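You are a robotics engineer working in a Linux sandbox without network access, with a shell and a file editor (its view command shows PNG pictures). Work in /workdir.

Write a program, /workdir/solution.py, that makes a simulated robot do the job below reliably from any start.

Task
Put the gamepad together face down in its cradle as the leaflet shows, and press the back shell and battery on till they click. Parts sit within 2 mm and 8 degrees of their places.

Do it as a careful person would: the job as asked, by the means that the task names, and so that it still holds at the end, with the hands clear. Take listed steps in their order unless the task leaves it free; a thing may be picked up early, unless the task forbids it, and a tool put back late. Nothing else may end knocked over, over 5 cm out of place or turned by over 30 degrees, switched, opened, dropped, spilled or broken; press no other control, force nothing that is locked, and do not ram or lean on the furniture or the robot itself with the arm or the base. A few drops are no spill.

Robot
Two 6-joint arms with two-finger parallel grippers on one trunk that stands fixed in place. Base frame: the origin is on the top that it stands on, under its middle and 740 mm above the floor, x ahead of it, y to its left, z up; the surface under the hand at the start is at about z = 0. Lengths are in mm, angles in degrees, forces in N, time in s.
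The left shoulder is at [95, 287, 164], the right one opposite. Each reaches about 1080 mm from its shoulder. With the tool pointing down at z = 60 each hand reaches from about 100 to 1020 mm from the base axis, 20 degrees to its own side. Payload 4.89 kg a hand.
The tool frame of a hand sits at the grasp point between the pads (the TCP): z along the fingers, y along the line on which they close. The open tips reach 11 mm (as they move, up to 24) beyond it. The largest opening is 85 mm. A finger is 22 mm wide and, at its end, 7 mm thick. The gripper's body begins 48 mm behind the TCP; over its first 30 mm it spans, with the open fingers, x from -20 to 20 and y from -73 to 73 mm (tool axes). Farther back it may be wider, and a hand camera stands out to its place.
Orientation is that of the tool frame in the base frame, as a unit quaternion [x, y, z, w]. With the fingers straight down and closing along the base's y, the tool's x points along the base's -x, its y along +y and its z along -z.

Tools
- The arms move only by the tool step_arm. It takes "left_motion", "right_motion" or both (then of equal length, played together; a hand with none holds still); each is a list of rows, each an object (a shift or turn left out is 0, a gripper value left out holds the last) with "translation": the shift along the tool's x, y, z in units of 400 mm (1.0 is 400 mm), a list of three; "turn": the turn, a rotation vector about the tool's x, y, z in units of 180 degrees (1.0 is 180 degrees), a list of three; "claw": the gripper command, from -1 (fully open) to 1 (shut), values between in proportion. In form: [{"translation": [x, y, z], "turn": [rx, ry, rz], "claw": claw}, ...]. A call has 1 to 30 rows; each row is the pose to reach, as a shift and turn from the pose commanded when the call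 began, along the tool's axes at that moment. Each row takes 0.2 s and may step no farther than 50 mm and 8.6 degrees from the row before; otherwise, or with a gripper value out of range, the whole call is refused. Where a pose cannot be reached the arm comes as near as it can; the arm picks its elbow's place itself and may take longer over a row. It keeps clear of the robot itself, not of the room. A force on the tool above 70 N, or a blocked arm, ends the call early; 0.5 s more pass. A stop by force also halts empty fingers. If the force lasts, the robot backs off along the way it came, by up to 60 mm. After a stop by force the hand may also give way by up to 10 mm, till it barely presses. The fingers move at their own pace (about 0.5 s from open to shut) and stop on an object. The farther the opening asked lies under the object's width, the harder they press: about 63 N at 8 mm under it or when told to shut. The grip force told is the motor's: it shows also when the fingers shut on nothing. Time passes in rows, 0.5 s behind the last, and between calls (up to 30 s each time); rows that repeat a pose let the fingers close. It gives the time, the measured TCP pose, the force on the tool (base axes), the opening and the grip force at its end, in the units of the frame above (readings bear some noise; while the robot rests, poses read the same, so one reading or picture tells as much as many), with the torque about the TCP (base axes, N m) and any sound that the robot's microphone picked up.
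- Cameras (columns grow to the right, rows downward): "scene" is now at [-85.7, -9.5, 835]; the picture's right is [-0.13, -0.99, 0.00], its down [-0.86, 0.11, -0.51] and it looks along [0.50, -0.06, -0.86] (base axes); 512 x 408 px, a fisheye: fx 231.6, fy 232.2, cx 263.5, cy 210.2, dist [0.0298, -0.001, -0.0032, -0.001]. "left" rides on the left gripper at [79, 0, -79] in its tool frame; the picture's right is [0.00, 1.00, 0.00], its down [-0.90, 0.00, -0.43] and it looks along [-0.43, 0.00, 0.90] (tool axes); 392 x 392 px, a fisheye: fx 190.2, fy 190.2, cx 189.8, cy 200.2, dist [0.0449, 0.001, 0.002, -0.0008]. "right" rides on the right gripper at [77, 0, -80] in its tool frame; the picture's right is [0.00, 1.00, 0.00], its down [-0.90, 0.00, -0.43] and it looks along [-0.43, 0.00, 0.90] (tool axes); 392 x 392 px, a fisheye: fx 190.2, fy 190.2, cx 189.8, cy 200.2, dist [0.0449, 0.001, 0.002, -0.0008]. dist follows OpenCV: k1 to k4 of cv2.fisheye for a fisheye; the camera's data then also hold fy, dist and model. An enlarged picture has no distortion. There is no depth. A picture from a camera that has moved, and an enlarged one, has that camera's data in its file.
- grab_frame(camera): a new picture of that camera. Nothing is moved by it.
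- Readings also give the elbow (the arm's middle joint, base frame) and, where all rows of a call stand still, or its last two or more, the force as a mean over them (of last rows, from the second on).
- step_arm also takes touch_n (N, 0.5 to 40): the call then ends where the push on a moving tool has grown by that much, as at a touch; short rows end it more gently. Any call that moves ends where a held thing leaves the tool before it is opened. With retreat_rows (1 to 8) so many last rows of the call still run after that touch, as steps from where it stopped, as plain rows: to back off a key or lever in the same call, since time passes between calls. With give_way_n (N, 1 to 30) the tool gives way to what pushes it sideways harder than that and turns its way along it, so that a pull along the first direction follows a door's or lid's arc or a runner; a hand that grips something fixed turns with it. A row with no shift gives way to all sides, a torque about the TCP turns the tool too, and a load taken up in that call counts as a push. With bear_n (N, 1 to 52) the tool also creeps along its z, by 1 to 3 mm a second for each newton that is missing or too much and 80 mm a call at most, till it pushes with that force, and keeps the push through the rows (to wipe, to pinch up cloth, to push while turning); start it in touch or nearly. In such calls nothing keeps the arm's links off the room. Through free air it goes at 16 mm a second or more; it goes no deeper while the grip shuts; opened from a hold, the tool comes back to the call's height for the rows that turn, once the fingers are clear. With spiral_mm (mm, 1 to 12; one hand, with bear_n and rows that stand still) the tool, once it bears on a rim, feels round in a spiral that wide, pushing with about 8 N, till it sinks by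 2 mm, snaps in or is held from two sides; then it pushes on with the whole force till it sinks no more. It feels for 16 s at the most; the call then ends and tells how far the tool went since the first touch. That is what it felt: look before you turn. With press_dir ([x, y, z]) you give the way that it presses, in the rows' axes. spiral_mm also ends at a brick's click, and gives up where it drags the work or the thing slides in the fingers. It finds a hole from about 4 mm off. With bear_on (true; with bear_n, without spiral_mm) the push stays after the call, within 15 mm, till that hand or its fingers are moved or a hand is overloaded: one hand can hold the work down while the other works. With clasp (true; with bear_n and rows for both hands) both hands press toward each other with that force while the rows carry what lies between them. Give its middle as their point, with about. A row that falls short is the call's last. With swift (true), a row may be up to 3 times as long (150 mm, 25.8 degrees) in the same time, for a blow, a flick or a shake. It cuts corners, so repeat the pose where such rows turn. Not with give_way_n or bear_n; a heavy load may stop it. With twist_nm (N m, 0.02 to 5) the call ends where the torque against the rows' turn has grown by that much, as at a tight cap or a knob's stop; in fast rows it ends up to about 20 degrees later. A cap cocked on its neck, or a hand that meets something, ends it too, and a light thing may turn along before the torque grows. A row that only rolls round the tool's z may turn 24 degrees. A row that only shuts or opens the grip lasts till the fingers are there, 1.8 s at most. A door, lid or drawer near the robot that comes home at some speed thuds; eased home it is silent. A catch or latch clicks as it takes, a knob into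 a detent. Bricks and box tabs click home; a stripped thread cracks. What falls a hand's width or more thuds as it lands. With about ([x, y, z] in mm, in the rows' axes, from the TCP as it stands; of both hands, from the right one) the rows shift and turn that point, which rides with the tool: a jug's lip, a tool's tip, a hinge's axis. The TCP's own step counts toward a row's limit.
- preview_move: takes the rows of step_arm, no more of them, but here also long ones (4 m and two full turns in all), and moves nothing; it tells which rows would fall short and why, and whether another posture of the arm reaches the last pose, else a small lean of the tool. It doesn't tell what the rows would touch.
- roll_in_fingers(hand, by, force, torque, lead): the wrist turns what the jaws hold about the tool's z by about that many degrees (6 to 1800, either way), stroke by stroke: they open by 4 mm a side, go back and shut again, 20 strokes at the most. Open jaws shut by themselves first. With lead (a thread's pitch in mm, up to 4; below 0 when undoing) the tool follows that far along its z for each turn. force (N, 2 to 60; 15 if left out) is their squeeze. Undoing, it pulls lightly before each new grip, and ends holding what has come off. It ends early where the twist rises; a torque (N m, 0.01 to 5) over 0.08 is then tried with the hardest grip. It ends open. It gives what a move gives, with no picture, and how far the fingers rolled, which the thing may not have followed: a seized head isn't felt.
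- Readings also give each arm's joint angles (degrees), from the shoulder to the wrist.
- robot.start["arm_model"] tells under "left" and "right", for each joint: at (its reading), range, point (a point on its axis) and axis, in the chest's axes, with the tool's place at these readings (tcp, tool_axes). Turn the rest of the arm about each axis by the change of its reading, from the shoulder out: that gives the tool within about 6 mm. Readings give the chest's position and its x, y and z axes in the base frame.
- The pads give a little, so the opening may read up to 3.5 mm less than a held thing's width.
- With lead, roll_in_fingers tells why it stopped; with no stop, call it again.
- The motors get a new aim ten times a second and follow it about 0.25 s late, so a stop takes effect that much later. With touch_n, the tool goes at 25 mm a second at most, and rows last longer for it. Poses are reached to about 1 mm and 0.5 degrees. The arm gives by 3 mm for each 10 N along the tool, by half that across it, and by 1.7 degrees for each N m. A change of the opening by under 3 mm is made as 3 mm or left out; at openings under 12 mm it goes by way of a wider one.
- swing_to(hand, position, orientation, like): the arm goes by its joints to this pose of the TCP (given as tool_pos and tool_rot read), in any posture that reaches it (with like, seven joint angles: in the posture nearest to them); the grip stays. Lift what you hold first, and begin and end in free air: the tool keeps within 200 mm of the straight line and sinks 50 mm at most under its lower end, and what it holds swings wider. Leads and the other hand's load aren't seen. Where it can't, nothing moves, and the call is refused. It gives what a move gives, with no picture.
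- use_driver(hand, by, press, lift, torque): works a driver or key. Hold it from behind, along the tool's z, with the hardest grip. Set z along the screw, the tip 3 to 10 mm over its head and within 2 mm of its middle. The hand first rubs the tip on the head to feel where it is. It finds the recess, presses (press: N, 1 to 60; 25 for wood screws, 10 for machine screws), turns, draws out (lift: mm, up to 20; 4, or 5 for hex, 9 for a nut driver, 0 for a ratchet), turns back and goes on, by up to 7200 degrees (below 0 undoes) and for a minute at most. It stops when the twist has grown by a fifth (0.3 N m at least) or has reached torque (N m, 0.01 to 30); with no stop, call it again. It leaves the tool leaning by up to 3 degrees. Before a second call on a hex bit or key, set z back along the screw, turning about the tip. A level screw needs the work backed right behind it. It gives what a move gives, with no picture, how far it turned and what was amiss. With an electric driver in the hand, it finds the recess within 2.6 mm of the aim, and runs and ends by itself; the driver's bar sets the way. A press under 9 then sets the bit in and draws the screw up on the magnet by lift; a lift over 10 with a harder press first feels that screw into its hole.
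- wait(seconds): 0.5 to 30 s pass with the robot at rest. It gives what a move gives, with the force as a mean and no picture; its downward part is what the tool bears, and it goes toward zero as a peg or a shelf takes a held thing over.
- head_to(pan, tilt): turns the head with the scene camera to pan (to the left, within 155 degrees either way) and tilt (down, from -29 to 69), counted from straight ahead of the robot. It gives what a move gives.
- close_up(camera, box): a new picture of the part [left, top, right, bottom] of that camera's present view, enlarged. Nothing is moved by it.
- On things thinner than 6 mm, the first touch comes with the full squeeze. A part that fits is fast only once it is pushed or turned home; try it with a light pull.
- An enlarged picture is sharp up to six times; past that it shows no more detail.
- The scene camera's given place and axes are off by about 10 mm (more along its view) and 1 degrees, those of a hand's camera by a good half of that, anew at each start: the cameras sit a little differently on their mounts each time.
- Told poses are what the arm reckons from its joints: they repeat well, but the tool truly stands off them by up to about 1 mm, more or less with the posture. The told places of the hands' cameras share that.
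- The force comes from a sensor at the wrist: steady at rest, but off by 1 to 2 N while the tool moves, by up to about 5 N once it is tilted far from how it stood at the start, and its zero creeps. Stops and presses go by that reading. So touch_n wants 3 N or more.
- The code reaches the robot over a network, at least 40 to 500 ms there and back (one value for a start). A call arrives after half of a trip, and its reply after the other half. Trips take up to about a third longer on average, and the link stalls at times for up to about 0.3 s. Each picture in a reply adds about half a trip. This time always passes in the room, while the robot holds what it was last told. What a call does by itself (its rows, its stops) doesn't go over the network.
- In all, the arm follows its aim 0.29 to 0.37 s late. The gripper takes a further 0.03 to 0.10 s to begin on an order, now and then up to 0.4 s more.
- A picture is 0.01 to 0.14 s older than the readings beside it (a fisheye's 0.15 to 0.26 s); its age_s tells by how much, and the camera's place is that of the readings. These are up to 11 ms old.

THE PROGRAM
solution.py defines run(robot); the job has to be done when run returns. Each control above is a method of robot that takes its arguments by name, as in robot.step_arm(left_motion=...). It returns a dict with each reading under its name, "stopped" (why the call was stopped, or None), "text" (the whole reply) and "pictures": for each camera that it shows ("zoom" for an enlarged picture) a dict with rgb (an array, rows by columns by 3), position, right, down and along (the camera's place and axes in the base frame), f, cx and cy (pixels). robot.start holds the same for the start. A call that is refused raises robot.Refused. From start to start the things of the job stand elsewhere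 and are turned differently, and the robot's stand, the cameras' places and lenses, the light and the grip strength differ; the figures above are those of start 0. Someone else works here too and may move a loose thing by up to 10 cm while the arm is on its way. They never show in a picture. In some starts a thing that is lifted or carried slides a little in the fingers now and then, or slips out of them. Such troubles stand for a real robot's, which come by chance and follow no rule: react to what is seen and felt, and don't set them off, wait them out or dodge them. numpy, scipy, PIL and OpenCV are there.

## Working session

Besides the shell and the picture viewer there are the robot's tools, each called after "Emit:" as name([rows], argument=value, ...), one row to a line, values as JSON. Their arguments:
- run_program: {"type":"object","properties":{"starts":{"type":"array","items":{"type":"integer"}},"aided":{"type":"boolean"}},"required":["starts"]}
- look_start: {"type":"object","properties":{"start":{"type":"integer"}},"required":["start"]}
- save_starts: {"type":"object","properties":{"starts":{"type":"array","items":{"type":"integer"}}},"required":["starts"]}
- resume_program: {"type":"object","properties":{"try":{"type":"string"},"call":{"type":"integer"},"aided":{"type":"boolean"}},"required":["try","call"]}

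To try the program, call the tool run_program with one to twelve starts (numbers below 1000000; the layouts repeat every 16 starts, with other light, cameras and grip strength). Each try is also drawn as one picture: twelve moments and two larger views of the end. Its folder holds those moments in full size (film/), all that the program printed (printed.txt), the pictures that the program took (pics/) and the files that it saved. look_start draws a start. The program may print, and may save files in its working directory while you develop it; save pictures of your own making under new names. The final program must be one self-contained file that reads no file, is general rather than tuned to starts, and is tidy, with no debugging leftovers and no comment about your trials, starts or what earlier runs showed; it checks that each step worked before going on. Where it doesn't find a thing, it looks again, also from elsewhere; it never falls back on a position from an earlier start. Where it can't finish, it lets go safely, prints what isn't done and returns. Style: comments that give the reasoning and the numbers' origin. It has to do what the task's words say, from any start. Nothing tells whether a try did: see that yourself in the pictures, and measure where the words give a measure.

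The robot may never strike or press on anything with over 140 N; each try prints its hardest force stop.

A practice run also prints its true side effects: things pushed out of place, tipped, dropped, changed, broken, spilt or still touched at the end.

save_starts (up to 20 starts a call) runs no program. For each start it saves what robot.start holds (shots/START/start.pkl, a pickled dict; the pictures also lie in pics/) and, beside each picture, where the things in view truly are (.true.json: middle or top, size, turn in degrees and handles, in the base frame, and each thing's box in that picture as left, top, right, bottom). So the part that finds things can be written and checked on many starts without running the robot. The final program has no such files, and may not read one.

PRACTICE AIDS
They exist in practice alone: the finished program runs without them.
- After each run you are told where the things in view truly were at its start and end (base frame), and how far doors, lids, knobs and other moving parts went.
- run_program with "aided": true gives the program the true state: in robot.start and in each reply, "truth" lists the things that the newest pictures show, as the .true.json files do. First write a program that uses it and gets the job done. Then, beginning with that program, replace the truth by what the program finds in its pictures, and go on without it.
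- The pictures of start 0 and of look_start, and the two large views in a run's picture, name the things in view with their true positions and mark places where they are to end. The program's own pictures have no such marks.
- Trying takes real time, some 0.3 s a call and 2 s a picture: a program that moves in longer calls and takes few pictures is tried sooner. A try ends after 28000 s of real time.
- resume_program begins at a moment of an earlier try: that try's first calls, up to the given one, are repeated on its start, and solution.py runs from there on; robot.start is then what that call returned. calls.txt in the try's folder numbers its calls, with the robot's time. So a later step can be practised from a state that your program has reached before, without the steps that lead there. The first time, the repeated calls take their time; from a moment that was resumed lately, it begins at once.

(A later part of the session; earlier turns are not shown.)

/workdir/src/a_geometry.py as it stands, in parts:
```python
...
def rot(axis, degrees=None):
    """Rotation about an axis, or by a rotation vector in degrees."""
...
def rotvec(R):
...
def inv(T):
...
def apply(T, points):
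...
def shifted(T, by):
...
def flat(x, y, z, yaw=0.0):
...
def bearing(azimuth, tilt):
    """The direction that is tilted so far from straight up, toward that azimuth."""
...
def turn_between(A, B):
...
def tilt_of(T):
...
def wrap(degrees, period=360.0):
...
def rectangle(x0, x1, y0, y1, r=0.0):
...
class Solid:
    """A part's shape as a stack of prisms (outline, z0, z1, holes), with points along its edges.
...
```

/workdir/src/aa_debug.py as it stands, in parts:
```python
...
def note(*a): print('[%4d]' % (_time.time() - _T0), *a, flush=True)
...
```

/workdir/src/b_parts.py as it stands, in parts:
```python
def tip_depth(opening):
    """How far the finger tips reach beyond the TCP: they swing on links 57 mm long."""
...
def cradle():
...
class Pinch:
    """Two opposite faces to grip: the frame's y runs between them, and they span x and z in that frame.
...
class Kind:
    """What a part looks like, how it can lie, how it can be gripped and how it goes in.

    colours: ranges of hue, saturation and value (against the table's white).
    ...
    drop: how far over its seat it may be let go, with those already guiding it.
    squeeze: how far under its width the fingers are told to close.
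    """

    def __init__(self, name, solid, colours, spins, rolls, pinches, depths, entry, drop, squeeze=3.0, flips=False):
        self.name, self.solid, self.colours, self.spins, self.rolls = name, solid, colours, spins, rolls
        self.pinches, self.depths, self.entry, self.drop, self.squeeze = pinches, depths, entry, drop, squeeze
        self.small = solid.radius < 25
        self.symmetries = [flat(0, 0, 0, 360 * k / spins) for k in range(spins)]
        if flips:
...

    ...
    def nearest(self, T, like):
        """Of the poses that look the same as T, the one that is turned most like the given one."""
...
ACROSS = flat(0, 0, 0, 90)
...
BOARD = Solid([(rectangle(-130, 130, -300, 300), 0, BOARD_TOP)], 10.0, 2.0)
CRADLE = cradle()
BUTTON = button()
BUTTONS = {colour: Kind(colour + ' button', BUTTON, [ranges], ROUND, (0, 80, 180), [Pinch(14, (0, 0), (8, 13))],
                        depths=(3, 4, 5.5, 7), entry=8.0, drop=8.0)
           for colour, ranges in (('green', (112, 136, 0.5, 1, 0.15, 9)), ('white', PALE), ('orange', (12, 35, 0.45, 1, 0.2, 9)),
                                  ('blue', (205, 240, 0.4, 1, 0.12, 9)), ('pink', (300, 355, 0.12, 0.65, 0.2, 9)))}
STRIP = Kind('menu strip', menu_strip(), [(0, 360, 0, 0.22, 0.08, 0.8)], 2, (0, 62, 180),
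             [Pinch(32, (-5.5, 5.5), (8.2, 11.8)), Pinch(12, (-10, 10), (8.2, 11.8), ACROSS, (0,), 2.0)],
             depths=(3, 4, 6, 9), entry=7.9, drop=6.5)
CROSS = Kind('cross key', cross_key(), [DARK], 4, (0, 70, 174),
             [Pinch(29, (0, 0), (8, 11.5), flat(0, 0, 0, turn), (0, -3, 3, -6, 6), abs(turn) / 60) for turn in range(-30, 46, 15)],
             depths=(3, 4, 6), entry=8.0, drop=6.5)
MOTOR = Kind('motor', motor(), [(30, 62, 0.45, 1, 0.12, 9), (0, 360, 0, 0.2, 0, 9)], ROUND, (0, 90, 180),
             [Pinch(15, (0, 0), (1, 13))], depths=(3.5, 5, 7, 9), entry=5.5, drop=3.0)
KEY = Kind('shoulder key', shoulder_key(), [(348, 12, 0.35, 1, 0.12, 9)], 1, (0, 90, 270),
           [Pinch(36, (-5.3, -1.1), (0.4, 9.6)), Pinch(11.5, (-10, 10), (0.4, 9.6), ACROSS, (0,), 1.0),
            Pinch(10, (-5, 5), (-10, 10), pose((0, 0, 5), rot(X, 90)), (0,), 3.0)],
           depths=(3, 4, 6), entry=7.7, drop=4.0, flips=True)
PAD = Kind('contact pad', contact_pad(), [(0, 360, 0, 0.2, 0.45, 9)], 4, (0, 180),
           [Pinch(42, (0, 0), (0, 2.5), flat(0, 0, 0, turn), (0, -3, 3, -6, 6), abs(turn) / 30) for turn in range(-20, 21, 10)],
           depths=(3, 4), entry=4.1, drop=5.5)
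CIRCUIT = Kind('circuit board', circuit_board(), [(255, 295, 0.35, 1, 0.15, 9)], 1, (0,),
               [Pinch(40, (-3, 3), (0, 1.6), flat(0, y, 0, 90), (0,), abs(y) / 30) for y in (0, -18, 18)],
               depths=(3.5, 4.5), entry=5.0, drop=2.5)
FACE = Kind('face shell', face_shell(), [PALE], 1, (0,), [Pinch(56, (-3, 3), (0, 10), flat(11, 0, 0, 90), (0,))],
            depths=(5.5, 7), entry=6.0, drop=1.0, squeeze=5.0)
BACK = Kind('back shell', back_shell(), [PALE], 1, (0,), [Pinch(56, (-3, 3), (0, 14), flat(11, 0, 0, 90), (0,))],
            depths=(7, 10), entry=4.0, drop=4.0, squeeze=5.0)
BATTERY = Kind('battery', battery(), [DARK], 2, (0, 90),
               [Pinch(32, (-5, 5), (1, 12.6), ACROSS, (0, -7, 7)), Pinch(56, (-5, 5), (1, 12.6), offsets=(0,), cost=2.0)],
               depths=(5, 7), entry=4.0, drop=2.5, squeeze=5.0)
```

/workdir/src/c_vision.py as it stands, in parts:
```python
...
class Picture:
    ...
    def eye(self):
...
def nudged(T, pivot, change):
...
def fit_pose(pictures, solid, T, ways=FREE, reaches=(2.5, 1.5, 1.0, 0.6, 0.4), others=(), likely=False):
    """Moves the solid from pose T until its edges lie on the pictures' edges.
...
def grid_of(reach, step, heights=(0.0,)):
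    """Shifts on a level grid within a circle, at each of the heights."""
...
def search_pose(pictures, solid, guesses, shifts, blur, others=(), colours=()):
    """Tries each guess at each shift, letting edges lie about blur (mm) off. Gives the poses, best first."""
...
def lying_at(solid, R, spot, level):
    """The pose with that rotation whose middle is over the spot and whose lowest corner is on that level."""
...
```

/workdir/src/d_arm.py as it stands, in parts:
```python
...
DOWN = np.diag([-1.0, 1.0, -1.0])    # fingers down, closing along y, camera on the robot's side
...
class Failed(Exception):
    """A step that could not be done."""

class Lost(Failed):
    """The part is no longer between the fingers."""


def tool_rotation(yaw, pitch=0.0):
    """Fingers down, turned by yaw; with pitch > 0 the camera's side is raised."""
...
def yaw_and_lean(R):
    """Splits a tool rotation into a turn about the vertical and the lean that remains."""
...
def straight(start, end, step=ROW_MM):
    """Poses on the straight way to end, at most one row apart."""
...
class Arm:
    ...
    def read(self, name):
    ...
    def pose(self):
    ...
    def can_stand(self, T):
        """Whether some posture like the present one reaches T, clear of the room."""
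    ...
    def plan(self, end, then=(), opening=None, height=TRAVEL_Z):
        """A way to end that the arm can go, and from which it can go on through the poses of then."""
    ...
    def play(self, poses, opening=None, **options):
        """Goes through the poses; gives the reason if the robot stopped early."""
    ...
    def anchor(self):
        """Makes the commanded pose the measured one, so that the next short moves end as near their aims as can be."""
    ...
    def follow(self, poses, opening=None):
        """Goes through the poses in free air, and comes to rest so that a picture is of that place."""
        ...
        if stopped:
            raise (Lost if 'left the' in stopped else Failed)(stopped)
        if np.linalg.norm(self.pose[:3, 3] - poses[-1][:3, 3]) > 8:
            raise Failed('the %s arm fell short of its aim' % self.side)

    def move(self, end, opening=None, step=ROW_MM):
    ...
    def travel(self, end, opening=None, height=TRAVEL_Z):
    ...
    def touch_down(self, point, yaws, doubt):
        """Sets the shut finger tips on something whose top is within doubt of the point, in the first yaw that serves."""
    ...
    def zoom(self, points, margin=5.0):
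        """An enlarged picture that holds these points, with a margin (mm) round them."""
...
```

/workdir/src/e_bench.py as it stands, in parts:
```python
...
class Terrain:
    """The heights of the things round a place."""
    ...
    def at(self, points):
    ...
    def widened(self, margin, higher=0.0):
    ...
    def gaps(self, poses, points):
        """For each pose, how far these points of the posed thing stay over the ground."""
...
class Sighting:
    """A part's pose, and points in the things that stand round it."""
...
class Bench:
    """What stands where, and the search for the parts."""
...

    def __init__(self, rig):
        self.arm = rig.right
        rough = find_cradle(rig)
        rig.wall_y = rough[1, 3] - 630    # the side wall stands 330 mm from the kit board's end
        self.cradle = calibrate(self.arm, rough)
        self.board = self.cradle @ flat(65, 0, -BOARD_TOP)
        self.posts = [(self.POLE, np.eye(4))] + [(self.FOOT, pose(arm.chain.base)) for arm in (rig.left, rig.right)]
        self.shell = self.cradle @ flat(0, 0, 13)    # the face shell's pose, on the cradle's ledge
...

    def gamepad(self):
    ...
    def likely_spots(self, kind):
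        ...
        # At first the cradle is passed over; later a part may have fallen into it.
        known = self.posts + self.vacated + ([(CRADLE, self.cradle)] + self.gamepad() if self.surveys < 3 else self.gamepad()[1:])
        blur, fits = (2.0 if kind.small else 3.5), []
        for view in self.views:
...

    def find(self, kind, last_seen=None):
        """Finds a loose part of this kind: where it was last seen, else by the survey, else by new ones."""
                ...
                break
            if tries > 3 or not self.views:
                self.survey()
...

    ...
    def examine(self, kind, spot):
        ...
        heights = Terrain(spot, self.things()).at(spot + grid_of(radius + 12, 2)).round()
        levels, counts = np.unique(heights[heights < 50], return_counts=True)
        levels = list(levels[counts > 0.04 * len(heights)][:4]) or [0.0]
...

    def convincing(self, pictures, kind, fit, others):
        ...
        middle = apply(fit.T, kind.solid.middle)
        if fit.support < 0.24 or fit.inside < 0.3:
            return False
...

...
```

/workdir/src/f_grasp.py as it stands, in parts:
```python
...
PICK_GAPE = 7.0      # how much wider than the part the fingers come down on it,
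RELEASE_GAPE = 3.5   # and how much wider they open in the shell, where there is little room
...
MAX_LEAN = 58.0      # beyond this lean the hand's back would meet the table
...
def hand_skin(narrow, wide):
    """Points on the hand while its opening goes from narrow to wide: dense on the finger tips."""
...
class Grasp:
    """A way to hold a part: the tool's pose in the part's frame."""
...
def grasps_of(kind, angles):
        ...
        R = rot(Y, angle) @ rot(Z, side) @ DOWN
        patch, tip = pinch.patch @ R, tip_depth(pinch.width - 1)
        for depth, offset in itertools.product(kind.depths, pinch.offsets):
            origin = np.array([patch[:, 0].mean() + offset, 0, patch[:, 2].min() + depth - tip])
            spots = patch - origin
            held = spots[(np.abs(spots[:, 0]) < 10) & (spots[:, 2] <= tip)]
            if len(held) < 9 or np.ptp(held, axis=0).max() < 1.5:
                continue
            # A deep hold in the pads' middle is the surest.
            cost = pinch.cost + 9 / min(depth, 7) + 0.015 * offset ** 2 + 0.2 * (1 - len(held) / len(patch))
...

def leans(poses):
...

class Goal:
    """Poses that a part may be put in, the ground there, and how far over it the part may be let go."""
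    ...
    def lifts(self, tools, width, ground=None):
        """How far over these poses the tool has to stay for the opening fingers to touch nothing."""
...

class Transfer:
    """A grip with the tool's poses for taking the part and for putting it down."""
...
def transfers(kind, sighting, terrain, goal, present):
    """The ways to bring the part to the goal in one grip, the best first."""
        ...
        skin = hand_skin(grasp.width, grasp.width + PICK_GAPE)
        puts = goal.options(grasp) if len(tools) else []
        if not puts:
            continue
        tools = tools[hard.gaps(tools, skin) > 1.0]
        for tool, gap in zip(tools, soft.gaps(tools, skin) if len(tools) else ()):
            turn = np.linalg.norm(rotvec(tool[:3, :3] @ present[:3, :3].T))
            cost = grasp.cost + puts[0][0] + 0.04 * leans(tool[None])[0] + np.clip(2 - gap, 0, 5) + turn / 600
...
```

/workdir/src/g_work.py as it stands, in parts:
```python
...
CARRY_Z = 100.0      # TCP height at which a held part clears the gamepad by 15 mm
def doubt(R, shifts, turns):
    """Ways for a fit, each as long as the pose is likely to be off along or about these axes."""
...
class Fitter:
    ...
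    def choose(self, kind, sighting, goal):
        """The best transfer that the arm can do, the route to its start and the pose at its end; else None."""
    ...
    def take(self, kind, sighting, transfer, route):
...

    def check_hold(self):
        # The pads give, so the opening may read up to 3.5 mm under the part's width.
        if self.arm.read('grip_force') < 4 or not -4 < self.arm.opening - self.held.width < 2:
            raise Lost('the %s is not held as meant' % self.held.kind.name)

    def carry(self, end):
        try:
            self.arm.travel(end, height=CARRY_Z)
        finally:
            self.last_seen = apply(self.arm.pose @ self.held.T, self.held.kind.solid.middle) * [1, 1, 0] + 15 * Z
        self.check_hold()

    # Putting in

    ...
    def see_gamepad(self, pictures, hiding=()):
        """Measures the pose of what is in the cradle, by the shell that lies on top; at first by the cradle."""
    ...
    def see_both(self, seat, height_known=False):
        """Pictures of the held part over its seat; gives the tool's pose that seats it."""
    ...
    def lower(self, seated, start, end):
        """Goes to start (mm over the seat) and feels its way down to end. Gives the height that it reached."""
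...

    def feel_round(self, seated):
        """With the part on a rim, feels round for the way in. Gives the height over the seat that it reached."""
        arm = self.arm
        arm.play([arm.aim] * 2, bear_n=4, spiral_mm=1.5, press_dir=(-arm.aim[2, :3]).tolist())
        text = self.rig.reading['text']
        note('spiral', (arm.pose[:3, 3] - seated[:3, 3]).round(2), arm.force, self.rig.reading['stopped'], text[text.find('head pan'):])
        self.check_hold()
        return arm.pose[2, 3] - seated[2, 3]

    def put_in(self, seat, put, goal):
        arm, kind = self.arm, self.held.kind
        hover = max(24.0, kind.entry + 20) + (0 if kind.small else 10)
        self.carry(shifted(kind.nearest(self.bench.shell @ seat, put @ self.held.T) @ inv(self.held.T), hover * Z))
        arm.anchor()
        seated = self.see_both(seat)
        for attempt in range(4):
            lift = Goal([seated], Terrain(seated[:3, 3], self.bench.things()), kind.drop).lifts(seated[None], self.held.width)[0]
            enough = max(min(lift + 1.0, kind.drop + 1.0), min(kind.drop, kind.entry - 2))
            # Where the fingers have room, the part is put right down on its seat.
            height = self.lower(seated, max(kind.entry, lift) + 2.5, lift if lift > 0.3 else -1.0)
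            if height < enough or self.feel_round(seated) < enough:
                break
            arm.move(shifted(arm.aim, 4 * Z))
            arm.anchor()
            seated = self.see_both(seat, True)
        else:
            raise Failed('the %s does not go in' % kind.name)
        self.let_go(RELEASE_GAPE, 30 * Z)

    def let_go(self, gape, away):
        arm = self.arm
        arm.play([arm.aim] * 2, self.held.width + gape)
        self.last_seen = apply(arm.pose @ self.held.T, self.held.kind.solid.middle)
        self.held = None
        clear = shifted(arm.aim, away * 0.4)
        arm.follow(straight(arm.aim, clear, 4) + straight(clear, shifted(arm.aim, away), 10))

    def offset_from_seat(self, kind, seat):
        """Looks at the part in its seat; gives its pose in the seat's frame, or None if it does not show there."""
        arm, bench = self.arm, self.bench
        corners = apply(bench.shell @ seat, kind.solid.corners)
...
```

View /workdir/v/l.png

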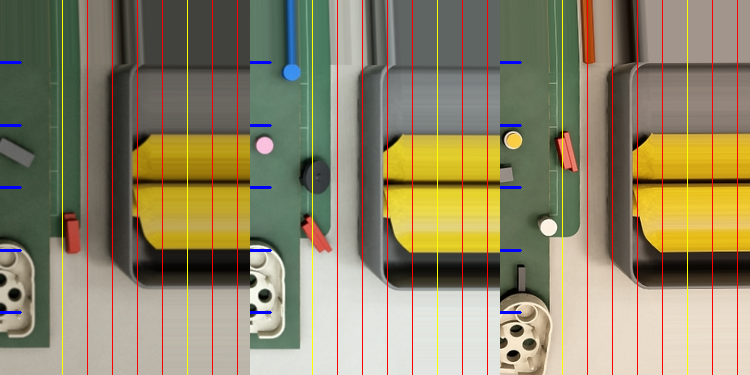

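```bash
cd /workdir; python3 - <<'E'
import re
s=open('src/b_parts.py').read()
s=s.replace("[Pinch(14, (0, 0), (8, 13))],\n","\n                        [Pinch(14, (0, 0), (8, 13)), Pinch(11.6, (0, 0), (0.9, 7.5), cost=3.0)],\n").replace("(0, 80, 180), \n","(0, 80, 180),\n")
s=s.replace("Pinch(12, (-10, 10), (8.2, 11.8), ACROSS, (0,), 2.0)],","Pinch(12, (-10, 10), (8.2, 11.8), ACROSS, (0,), 2.0),\n              Pinch(27.8, (-1.5, 1.5), (0.5, 7.5), cost=3.0)],")
s=s.replace("for turn in range(-30, 46, 15)],","for turn in range(-30, 46, 15)]\n             + [Pinch(23.5, (-3.5, 3.5), (0, 7.5), cost=3.0)],")
s=s.replace("Pinch(10, (-5, 5), (-10, 10), pose((0, 0, 5), rot(X, 90)), (0,), 3.0)],","Pinch(10, (-5, 5), (-10, 10), pose((0, 0, 5), rot(X, 90)), (0,), 3.0),\n            Pinch(28, (-0.2, 5.3), (0.4, 9.6), cost=1.0)],")
open('src/b_parts.py','w').write(s)

s=open('src/f_grasp.py').read()
s=s.replace('''        patch, tip = pinch.patch @ R, tip_depth(pinch.width - 1)
''','''        patch, tip = pinch.patch @ R, tip_depth(pinch.width - 1)
        wider = apply(inv(pinch.frame), kind.solid.points)
        wider = wider[np.abs(wider[:, 1]) > pinch.width / 2 + 0.6] @ R
''')
s=s.replace('''            if len(held) < 9 or np.ptp(held, axis=0).max() < 1.5:
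                continue
''','''            in_the_way = (np.abs(wider[:, 0] - origin[0]) < 12) & (wider[:, 2] - origin[2] < tip + 0.8)
            if len(held) < 9 or np.ptp(held, axis=0).max() < 1.5 or in_the_way.any():
                continue
''')
a=s.index("class Goal"); b=s.index("class Transfer")
s=s[:a]+'''def lifts(ground, tools, width):
    """How far over these poses the tool has to stay for the opening fingers to touch nothing."""
    return np.maximum(0.5 - ground.gaps(tools, hand_skin(width, width + RELEASE_GAPE)), 0)


class Goal:
    """Poses that a part may be put in, the ground there, and how far over them the part may be let go."""

    def __init__(self, poses, terrain, drop, costs=0.0):
        self.poses, self.drop, self.costs = np.array(poses), drop, np.broadcast_to(costs, len(poses))
        self.tight, self.roomy = terrain.widened(0.5), terrain.widened(1.5)

    def options(self, grasp):
        """The tool's poses that put the part there in this grip, with their costs, the cheapest first."""
        tools = self.poses @ grasp.T
        k = np.nonzero(leans(tools) < MAX_LEAN)[0]
        needed = lifts(self.tight, tools[k], grasp.width)
        k, needed = k[needed <= self.drop], needed[needed <= self.drop]
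        ample = np.minimum(lifts(self.roomy, tools[k], grasp.width), 8)
        costs = self.costs[k] + 0.07 * leans(tools[k]) + 0.25 * (needed + ample)
        return [(costs[n], tools[k[n]]) for n in np.argsort(costs)]


'''+s[b:]
s=s.replace('''        puts = goal.options(grasp) if len(tools) else []
        if not puts:
            continue
        tools = tools[hard.gaps(tools, skin) > 1.0]
        for tool, gap in zip(tools, soft.gaps(tools, skin) if len(tools) else ()):
''','''        if not len(tools) or leans(goal.poses @ grasp.T).min() >= MAX_LEAN:
            continue
        tools = tools[hard.gaps(tools, skin) > 0.8]
        puts = goal.options(grasp) if len(tools) else []
        for tool, gap in zip(tools, soft.gaps(tools, skin) if puts else ()):
''')
open('src/f_grasp.py','w').write(s)

s=open('src/d_arm.py').read()
s=s.replace('''class Lost(Failed):
    """The part is no longer between the fingers."""


''','').replace("raise (Lost if 'left the' in stopped else Failed)(stopped)","raise Failed(stopped)")
open('src/d_arm.py','w').write(s)

s=open('src/e_bench.py').read()
s=s.replace('''
    def __init__(self, rig):
        self.arm = rig.right
        rough''','''    TUB = Solid([(rectangle(-122, 62, 351, 540), 0, 50)], 20.0, 5.0)    # the rag tub beside the kit board

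    def __init__(self, rig):
        self.arm = rig.right
        rough''')
s=s.replace("self.posts = [(self.POLE, np.eye(4))] + [(self.FOOT, pose(arm.chain.base)) for arm in (rig.left, rig.right)]",
"self.posts = [(self.POLE, np.eye(4)), (self.TUB, self.board)]\n        self.posts += [(self.FOOT, pose(arm.chain.base)) for arm in (rig.left, rig.right)]")
s=s.replace("if self.surveys < 3 else","if self.surveys < 2 else")
s=s.replace("if tries > 3 or not self.views:","if tries > 3 or not self.views or last_seen is not None:")
s=s.replace("if fit.support < 0.24 or fit.inside < 0.3:","if fit.support < 0.18 or fit.inside < 0.3 or fit.score < 0.45:")
s=s.replace("heights[heights < 50]","heights[heights < 48]")
open('src/e_bench.py','w').write(s)

s=open('src/g_work.py').read()
s=s.replace("raise Lost(","raise Failed(")
a=s.index("    def check_hold"); b=s.index("    def carry")
s=s[:a]+'''    def holding(self):
        # The pads give, so the opening may read up to 3.5 mm under the part's width.
        return self.arm.read('grip_force') > 4 and -4 < self.arm.opening - self.held.width < 2

    def check_hold(self):
        if not self.holding():
            raise Failed('the %s is not held as meant' % self.held.kind.name)

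'''+s[b:]
a=s.index("    def carry"); b=s.index("    # Putting in")
s=s[:a]+'''    def carry(self, end):
        self.arm.travel(end, height=CARRY_Z)
        self.check_hold()
        self.arm.anchor()

'''+s[b:]
a=s.index("    def feel_round")
s=s[:a]+'''    def feel_round(self, seated):
        """With the part on a rim, feels round for the way in. Gives the height over the seat that it reached."""
        arm = self.arm
        stopped = arm.play([arm.aim] * 2, bear_n=4, spiral_mm=1.5, press_dir=(-arm.aim[2, :3]).tolist())
        note('spiral', (arm.pose[:3, 3] - seated[:3, 3]).round(2), arm.force, stopped)
        self.check_hold()
        return arm.pose[2, 3] - seated[2, 3]

    def release_height(self, seated):
        """How far over its seat the part has to be let go for the fingers to have room."""
        terrain = Terrain(seated[:3, 3], self.bench.things())
        for margin in (0.5, 0.0):
            lift = lifts(terrain.widened(margin), seated[None], self.held.width)[0]
            if lift < self.held.kind.drop + 1 - 2 * margin:
                return lift
        raise Failed('the %s has shifted too far in the fingers' % self.held.kind.name)

    def put_in(self, seat, put):
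        arm, kind = self.arm, self.held.kind
        hover = max(24.0, kind.entry + 20) + (0 if kind.small else 10)
        self.carry(shifted(kind.nearest(self.bench.shell @ seat, put @ self.held.T) @ inv(self.held.T), hover * Z))
        seated = self.see_both(seat)
        for attempt in range(3):
            lift = self.release_height(seated)
            guided = max(lift + 1.0, min(kind.drop, kind.entry - 2))
            # Where the fingers have room, the part is put right down on its seat.
            height = self.lower(seated, max(kind.entry, lift) + 2.5, lift if lift > 0.3 else -1.0)
            if height > guided:
                height = self.feel_round(seated)
            if height <= guided:
                if height < lift - 0.6:
                    arm.move(shifted(arm.aim, (lift - height) * Z))
                self.let_go(RELEASE_GAPE, 30 * Z)
                return
            arm.move(shifted(arm.aim, 4 * Z))
            arm.anchor()
            seated = self.see_both(seat, True)
        raise Failed('the %s does not go in' % kind.name)

    def let_go(self, gape, away):
        arm = self.arm
        arm.play([arm.aim] * 2, self.held.width + gape)
        self.last_seen = apply(arm.pose @ self.held.T, self.held.kind.solid.middle)
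        self.held = None
        clear = shifted(arm.aim, away * 0.4)
        arm.follow(straight(arm.aim, clear, 4) + straight(clear, shifted(arm.aim, away), 10))

    # Checking and pressing home

    def see_in_seat(self, kind, seat):
        """Looks at the part at its seat; gives its pose in the seat's frame, or None if it does not show there."""
        arm, bench, solid = self.arm, self.bench, kind.solid
        corners = apply(bench.shell @ seat, solid.corners)
        pictures = [arm.zoom(apply(bench.shell, FACE.solid.corners), 12), arm.zoom(corners, 12)]
        if kind not in (FACE, BACK):
            self.see_gamepad(pictures, [(solid, bench.shell @ seat)])
        place, others = bench.shell @ seat, bench.gamepad() + [(CRADLE, bench.cradle)]
        # In its seat a part is held sideways, so what the picture shows as a shift is mostly height.
        ways = doubt(np.eye(3), (0.3, 0.3, 2.0), 2.0)
        fit = fit_pose(pictures[1:], solid, place, ways, others=others, likely=True)
        tilts = [rot(bearing(azimuth, 90), 150 / solid.radius) for azimuth in range(0, 360, 60)]
        guesses = [nudged(shifted(place, 5 * Z), apply(place, solid.middle), np.r_[0, 0, 0, rotvec(R)]) for R in [np.eye(3)] + tilts]
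        rough = search_pose(pictures[1:], solid, guesses, grid_of(1, 1, range(-3, 6)), 1.0, others)
        raised = max((fit_pose(pictures[1:], solid, guess.T, 2 * ways, others=others, likely=True) for guess in rough[:2]),
                     key=lambda fit: fit.support)
        if raised.support > fit.support + 0.05:
            fit = raised
        off = inv(place) @ fit.T
        note('CHECK', kind.name, off[:3, 3].round(2), rotvec(off[:3, :3]).round(1), 'support %.2f' % fit.support, 'raised %.2f' % raised.support)
        return off if fit.support > 0.25 else None

    def press(self, point, force, doubt):
        """Presses on the point with the shut finger tips. Tells whether something clicked, and the height of the point then."""
        arm = self.arm
        present = yaw_and_lean(arm.pose[:3, :3])[0]
        terrain = Terrain(point, self.bench.things()).widened(1.0)
        yaws = sorted(range(-180, 180, 15), key=lambda yaw: abs(wrap(yaw - present)) / 100 - min(
            terrain.gaps(pose(point + tip_depth(0) * Z, tool_rotation(yaw))[None], hand_skin(0, 0))[0], 0) * 5)
        arm.touch_down(point, yaws, doubt)
        for push in np.linspace(0, force, int(np.ceil(force / 13)) + 1)[1:]:
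            stopped = arm.play([arm.aim] * 4, bear_n=float(push))
            clicked = 'click' in self.rig.reading['text']
            note('press', push, arm.pose[:3, 3] - point - tip_depth(0) * Z, arm.force, stopped, self.rig.reading['text'].splitlines()[-1])
            if clicked:
                break
        height = arm.pose[2, 3] - tip_depth(0)
        arm.move(shifted(arm.aim, 35 * Z), step=10)
        arm.move(arm.aim, 45)
        return clicked, height

    def settle(self, kind, seat):
        """Sees to it that the part just let go sits in its seat. Tells whether it does."""
        for attempt in range(3):
            off = self.see_in_seat(kind, seat)
            if off is None:
                return False
            shift, turn = apply(off, kind.solid.middle) - kind.solid.middle, turn_between(kind.nearest(off, np.eye(4)), np.eye(4))
            # The job allows 2 mm and 8 degrees; the rest is left for the error of looking.
            if np.linalg.norm(shift[:2]) < 1.2 and shift[2] < 1.2 + kind.proud and turn < min(5.0, 150 / kind.solid.radius):
                return True
            if attempt < 2:
                self.press(apply(self.bench.shell @ seat, kind.top) + Z * shift[2] / 2, 6.0, shift[2] / 2 + 3)
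        return False

    def click_home(self, kind, seat):
        """Presses the part till it clicks. Tells whether it did."""
        top = apply(self.bench.shell @ seat, kind.top)
        clicked, height = self.press(top + Z * kind.proud / 2, 52.0, kind.proud / 2 + 3)
        note('CLICK', clicked, height - top[2])
        self.see_in_seat(kind, seat)
        return clicked

    # Parts that lie on their side, and mishaps

    def open_ground(self, kind, near, rolls):
        """Goals on free places of the kit board, for the part turned about its y by one of these angles."""
        bench = self.bench
        for spot in bench.free_spots(near):
            poses, costs = [], []
            for roll, yaw, S in itertools.product(rolls, range(0, 360, 30), kind.symmetries[:1] + kind.symmetries[kind.spins:]):
                poses.append(lying_at(kind.solid, rot(Z, yaw) @ rot(Y, roll), spot, spot[2]) @ S)
                costs.append(0.15 * abs(abs(roll) - abs(rolls[0])))
            yield Goal(poses, Terrain(spot, bench.things()), 3.5, costs)

    def turn_over(self, kind, sighting):
        """Sets the part down in the open, upright if one grip allows it, else on its side."""
        upright, on_side = (0, 10, -10), (80, -80, 90, -90, 100, -100, 110, -110)
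        for rolls in (upright, on_side) if tilt_of(sighting.T) > 105 else (upright,):
            for goal in self.open_ground(kind, sighting.T[:3, 3], rolls):
                choice = self.choose(kind, sighting, goal)
                if choice:
                    transfer, route, put = choice
                    self.take(kind, sighting, transfer, route)
                    self.set_down(put)
                    return
        raise Failed('there is no way to grip the %s' % kind.name)

    def set_down(self, put):
        """Lowers the held part onto the kit board, till it or a finger touches, and lets go."""
        arm, kind = self.arm, self.held.kind
        self.carry(shifted(put, 25 * Z))
        lowest = min(apply(arm.aim @ self.held.T, kind.solid.corners)[:, 2].min(),
                     apply(arm.aim, hand_skin(self.held.width, self.held.width))[:, 2].min())
        self.lower(shifted(arm.aim, Z * (self.bench.cradle[2, 3] - lowest)), 8.0, -3.0)
        arm.move(shifted(arm.aim, 0.7 * Z))
        self.let_go(PICK_GAPE, -25 * arm.pose[:3, 2] + 15 * Z)

    def free_hand(self):
        """After a mishap: lifts the hand clear, and sets down whatever it still holds."""
        arm, held = self.arm, self.held
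        if held:
            self.last_seen = apply(arm.pose @ held.T, held.kind.solid.middle)
            if not self.holding():
                arm.play([arm.aim] * 2, max(held.width, arm.opening) + RELEASE_GAPE)
                self.held = None
                self.last_seen[2] = Terrain(self.last_seen, self.bench.things()).at(self.last_seen) + held.kind.solid.middle[2]
        arm.play(straight(arm.aim, shifted(arm.aim, Z * max(0, CARRY_Z - arm.aim[2, 3])), 10))
        if self.held:
            for goal in self.open_ground(held.kind, self.last_seen, (0,)):
                for _, put in goal.options(Grasp(inv(held.T), held.width, 0.0)):
                    if arm.can_stand(put) and arm.plan(shifted(put, 25 * Z), [put], height=CARRY_Z):
                        return self.set_down(put)
            raise Failed('there is no place to set the %s down' % held.kind.name)

    def bring(self, kind, seat):
        """Finds a part of this kind and does what it needs next. Tells whether it then sits in its seat."""
        bench = self.bench
        sighting = bench.find(kind, self.last_seen)
        self.last_seen = apply(sighting.T, kind.solid.middle)
        place = bench.shell @ seat
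        goal = Goal([place @ S for S in kind.symmetries], Terrain(place[:3, 3], bench.things()), kind.drop)
        choice = tilt_of(sighting.T) < 40 and self.choose(kind, sighting, goal)
        if not choice:
            self.turn_over(kind, sighting)
            return False
        transfer, route, put = choice
        self.take(kind, sighting, transfer, route)
        self.put_in(seat, put)
        return self.settle(kind, seat) and (not kind.proud or self.click_home(kind, seat))

    def fit(self, kind, seat):
        """Brings a part of this kind into its seat (in the face shell's frame), trying again after mishaps."""
        self.last_seen, self.shunned = None, []
        for attempt in range(6):
            try:
                if self.bring(kind, seat):
                    self.bench.fitted.append((kind.solid, seat))
                    return
            except Failed as trouble:
                print('%s: %s' % (kind.name, trouble))
                self.free_hand()
        raise Failed('the %s could not be put in' % kind.name)
'''
open('src/g_work.py','w').write(s)

s=open('src/b_parts.py').read()
s=s.replace("squeeze=3.0, flips=False):","squeeze=3.0, flips=False,\n                 top=None, proud=0.0):")
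s=s.replace("        self.small = solid.radius < 25\n","        self.top, self.proud = (0, 0, solid.high[2]) if top is None else top, proud\n        self.small = solid.radius < 25\n")
s=s.replace('''    squeeze: how far under its width the fingers are told to close.
''','''    squeeze: how far under its width the fingers are told to close.
    top: the point at which it is pressed; proud: how far over its seat it may rest until it has clicked.
''')
s=s.replace("entry=6.0, drop=1.0, squeeze=5.0)","entry=6.0, drop=1.0, squeeze=5.0, top=(0, 0, 5.4))")
s=s.replace("entry=4.0, drop=4.0, squeeze=5.0)","entry=6.0, drop=4.0, squeeze=5.0, top=(12, 0, 14), proud=4.0)")
s=s.replace("entry=4.0, drop=2.5, squeeze=5.0)","entry=4.0, drop=2.5, squeeze=5.0, proud=3.0)")
s=s.replace("entry=5.0, drop=2.5)","entry=5.0, drop=2.5, top=(-6, 0, 2.8))")
open('src/b_parts.py','w').write(s)
E
cat > t19.py <<'E'
from dev import *
cr=flat(255,-10,10); board=cr@flat(65,0,-10); things=[(BOARD,board),(CRADLE,cr),(Bench.TUB,board)]
class B: 
    def free_spots(s,n): return [np.array([300,150,10.])]
    def things(s): return things
f=Fitter.__new__(Fitter); f.bench=B()
upright, on_side = (0, 10, -10), (80, -80, 90, -90, 100, -100, 110, -110)
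for kind,roll in ((KEY,-90),(KEY,90),(BUTTONS['green'],80),(BUTTONS['green'],180),(MOTOR,90),(MOTOR,180),(STRIP,62),(STRIP,180),(CROSS,70),(CROSS,174),(BATTERY,90),(PAD,0),(PAD,180),(CIRCUIT,0)):
  for yaw in (-86,0):
    t0=time.time()
    T=lying_at(kind.solid,rot(Z,yaw)@rot(Y,roll),(350,310) if kind.small else (150,200),0)
    goal=next(f.open_ground(kind,None,upright if abs(roll)<105 else on_side))
    tr=transfers(kind,Sighting(T,np.zeros((0,3))),Terrain(T[:3,3],things),goal,pose((0,0,0),DOWN))
    print(kind.name,roll,yaw,len(tr),'%.0fs'%(time.time()-t0),end=' ')
    if tr:
        t=tr[0]; put=t.puts[0]; P=put@inv(t.grasp.T)
        print('cost %.1f w %d lean %.0f/%.0f tilt %.0f lift %.1f'%(t.cost,t.grasp.width,leans(t.take[None])[0],leans(put[None])[0],tilt_of(kind.upright(P)),lifts(goal.tight,put[None],t.grasp.width)[0]),apply(inv(t.grasp.T),kind.solid.middle),end='')
    print()
E
python3 t19.py
```

```text
shoulder key -90 -86 42 1s cost 10.2 w 28 lean 40/40 tilt 10 lift 0.0 [-1.6   0.   28.31]
shoulder key -90 0 0 0s 
shoulder key 90 -86 60 1s cost 8.7 w 36 lean 40/40 tilt 10 lift 0.6 [-2.02  0.   26.58]
shoulder key 90 0 0 0s 
green button 80 -86 44 1s cost 7.5 w 14 lean 50/20 tilt 10 lift 0.0 [-5.5   0.   24.97]
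green button 80 0 0 0s 
green button 180 -86 166 2s cost 13.8 w 11 lean 30/50 tilt 100 lift 1.2 [ 1.15  0.   25.7 ]
green button 180 0 164 2s cost 13.8 w 11 lean 30/50 tilt 100 lift 1.2 [-1.15  0.   25.7 ]
motor 90 -86 15 0s cost 8.4 w 15 lean 50/30 tilt 10 lift 0.8 [-6.29  0.   22.89]
motor 90 0 0 0s 
motor 180 -86 462 2s cost 9.0 w 15 lean 40/50 tilt 90 lift 0.0 [ 1.21  0.   25.95]
motor 180 0 487 2s cost 8.3 w 15 lean 50/50 tilt 80 lift 1.2 [-1.53  0.   24.97]
menu strip 62 -86 105 1s cost 5.5 w 32 lean 22/40 tilt 0 lift 0.0 [ 0.07  0.   25.91]
menu strip 62 0 0 0s 
menu strip 180 -86 28 1s cost 13.1 w 32 lean 50/30 tilt 100 lift 1.4 [-4.44  0.   23.73]
menu strip 180 0 0 0s 
cross key 70 -86 189 2s cost 5.2 w 29 lean 50/20 tilt 0 lift 0.0 [-1.85  0.   22.98]
cross key 70 0 0 0s 
cross key 174 -86 67 2s cost 11.4 w 23 lean 54/40 tilt 80 lift 0.0 [-9.79  0.   26.77]
cross key 174 0 67 1s cost 12.1 w 23 lean 50/50 tilt 80 lift 0.4 [-9.53  0.   27.33]
battery 90 -86 6 0s cost 9.4 w 56 lean 40/50 tilt 0 lift 0.3 [-0.08  0.   22.98]
battery 90 0 10 0s cost 8.3 w 56 lean 50/40 tilt 0 lift 0.1 [ 0.06  0.   21.1 ]
contact pad 0 -86 0 1s 
contact pad 0 0 0 1s 
contact pad 180 -86 0 1s 
contact pad 180 0 0 1s 
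circuit board 0 -86 0 0s 
circuit board 0 0 0 0s 
```

```bash
cd /workdir && cat build.sh && wc -l src/*.py && cat t_run.py
```

```text
#!/bin/bash
# build.sh [test file]: src parts + test run() -> solution.py ; without argument uses src/z_run.py
cd /workdir; export LC_ALL=C
if [ -n "$1" ]; then cat src/[a-y]*_*.py "$@" > solution.py; else cat src/[a-z]*_*.py > solution.py; fi
python3 -m py_compile solution.py
  226 src/a_geometry.py
    6 src/aa_debug.py
  194 src/b_parts.py
  372 src/c_vision.py
  358 src/d_arm.py
  287 src/e_bench.py
  111 src/f_grasp.py
  362 src/g_work.py
 1916 total


STEPS = [(FACE, flat(0, 0, 0)),
         (BUTTONS['green'], flat(6, 60.5, -2.6)), (BUTTONS['white'], flat(18, 0, -2.6)),
         (BUTTONS['orange'], flat(18.5, 48, -2.6)), (BUTTONS['blue'], flat(6, 35.5, -2.6)), (BUTTONS['pink'], flat(-6.5, 48, -2.6)),
         (STRIP, flat(-3, 0, -2.5)), (CROSS, flat(6, -48, -2.6)),
         (MOTOR, flat(-26.3, 52.8, 2.5)), (MOTOR, flat(-26.3, -52.8, 2.5)), (KEY, flat(37, 39.75, 2.5)), (KEY, flat(37, -39.75, 2.5)),
         (PAD, flat(6, 48, 10.4)), (PAD, flat(6, -48, 10.4)), (CIRCUIT, flat(8, 0, 15)),
         (BACK, flat(0, 0, 10.2)), (BATTERY, flat(12, 0, 24.2))]


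def run(robot):
    np.set_printoptions(suppress=True)
    rig = Rig(robot)
    rig.left.park()
    fitter = Fitter(rig)
    for kind, seat in STEPS:
        note('=====', kind.name, 't', rig.reading['t'])
        fitter.fit(kind, seat)
```

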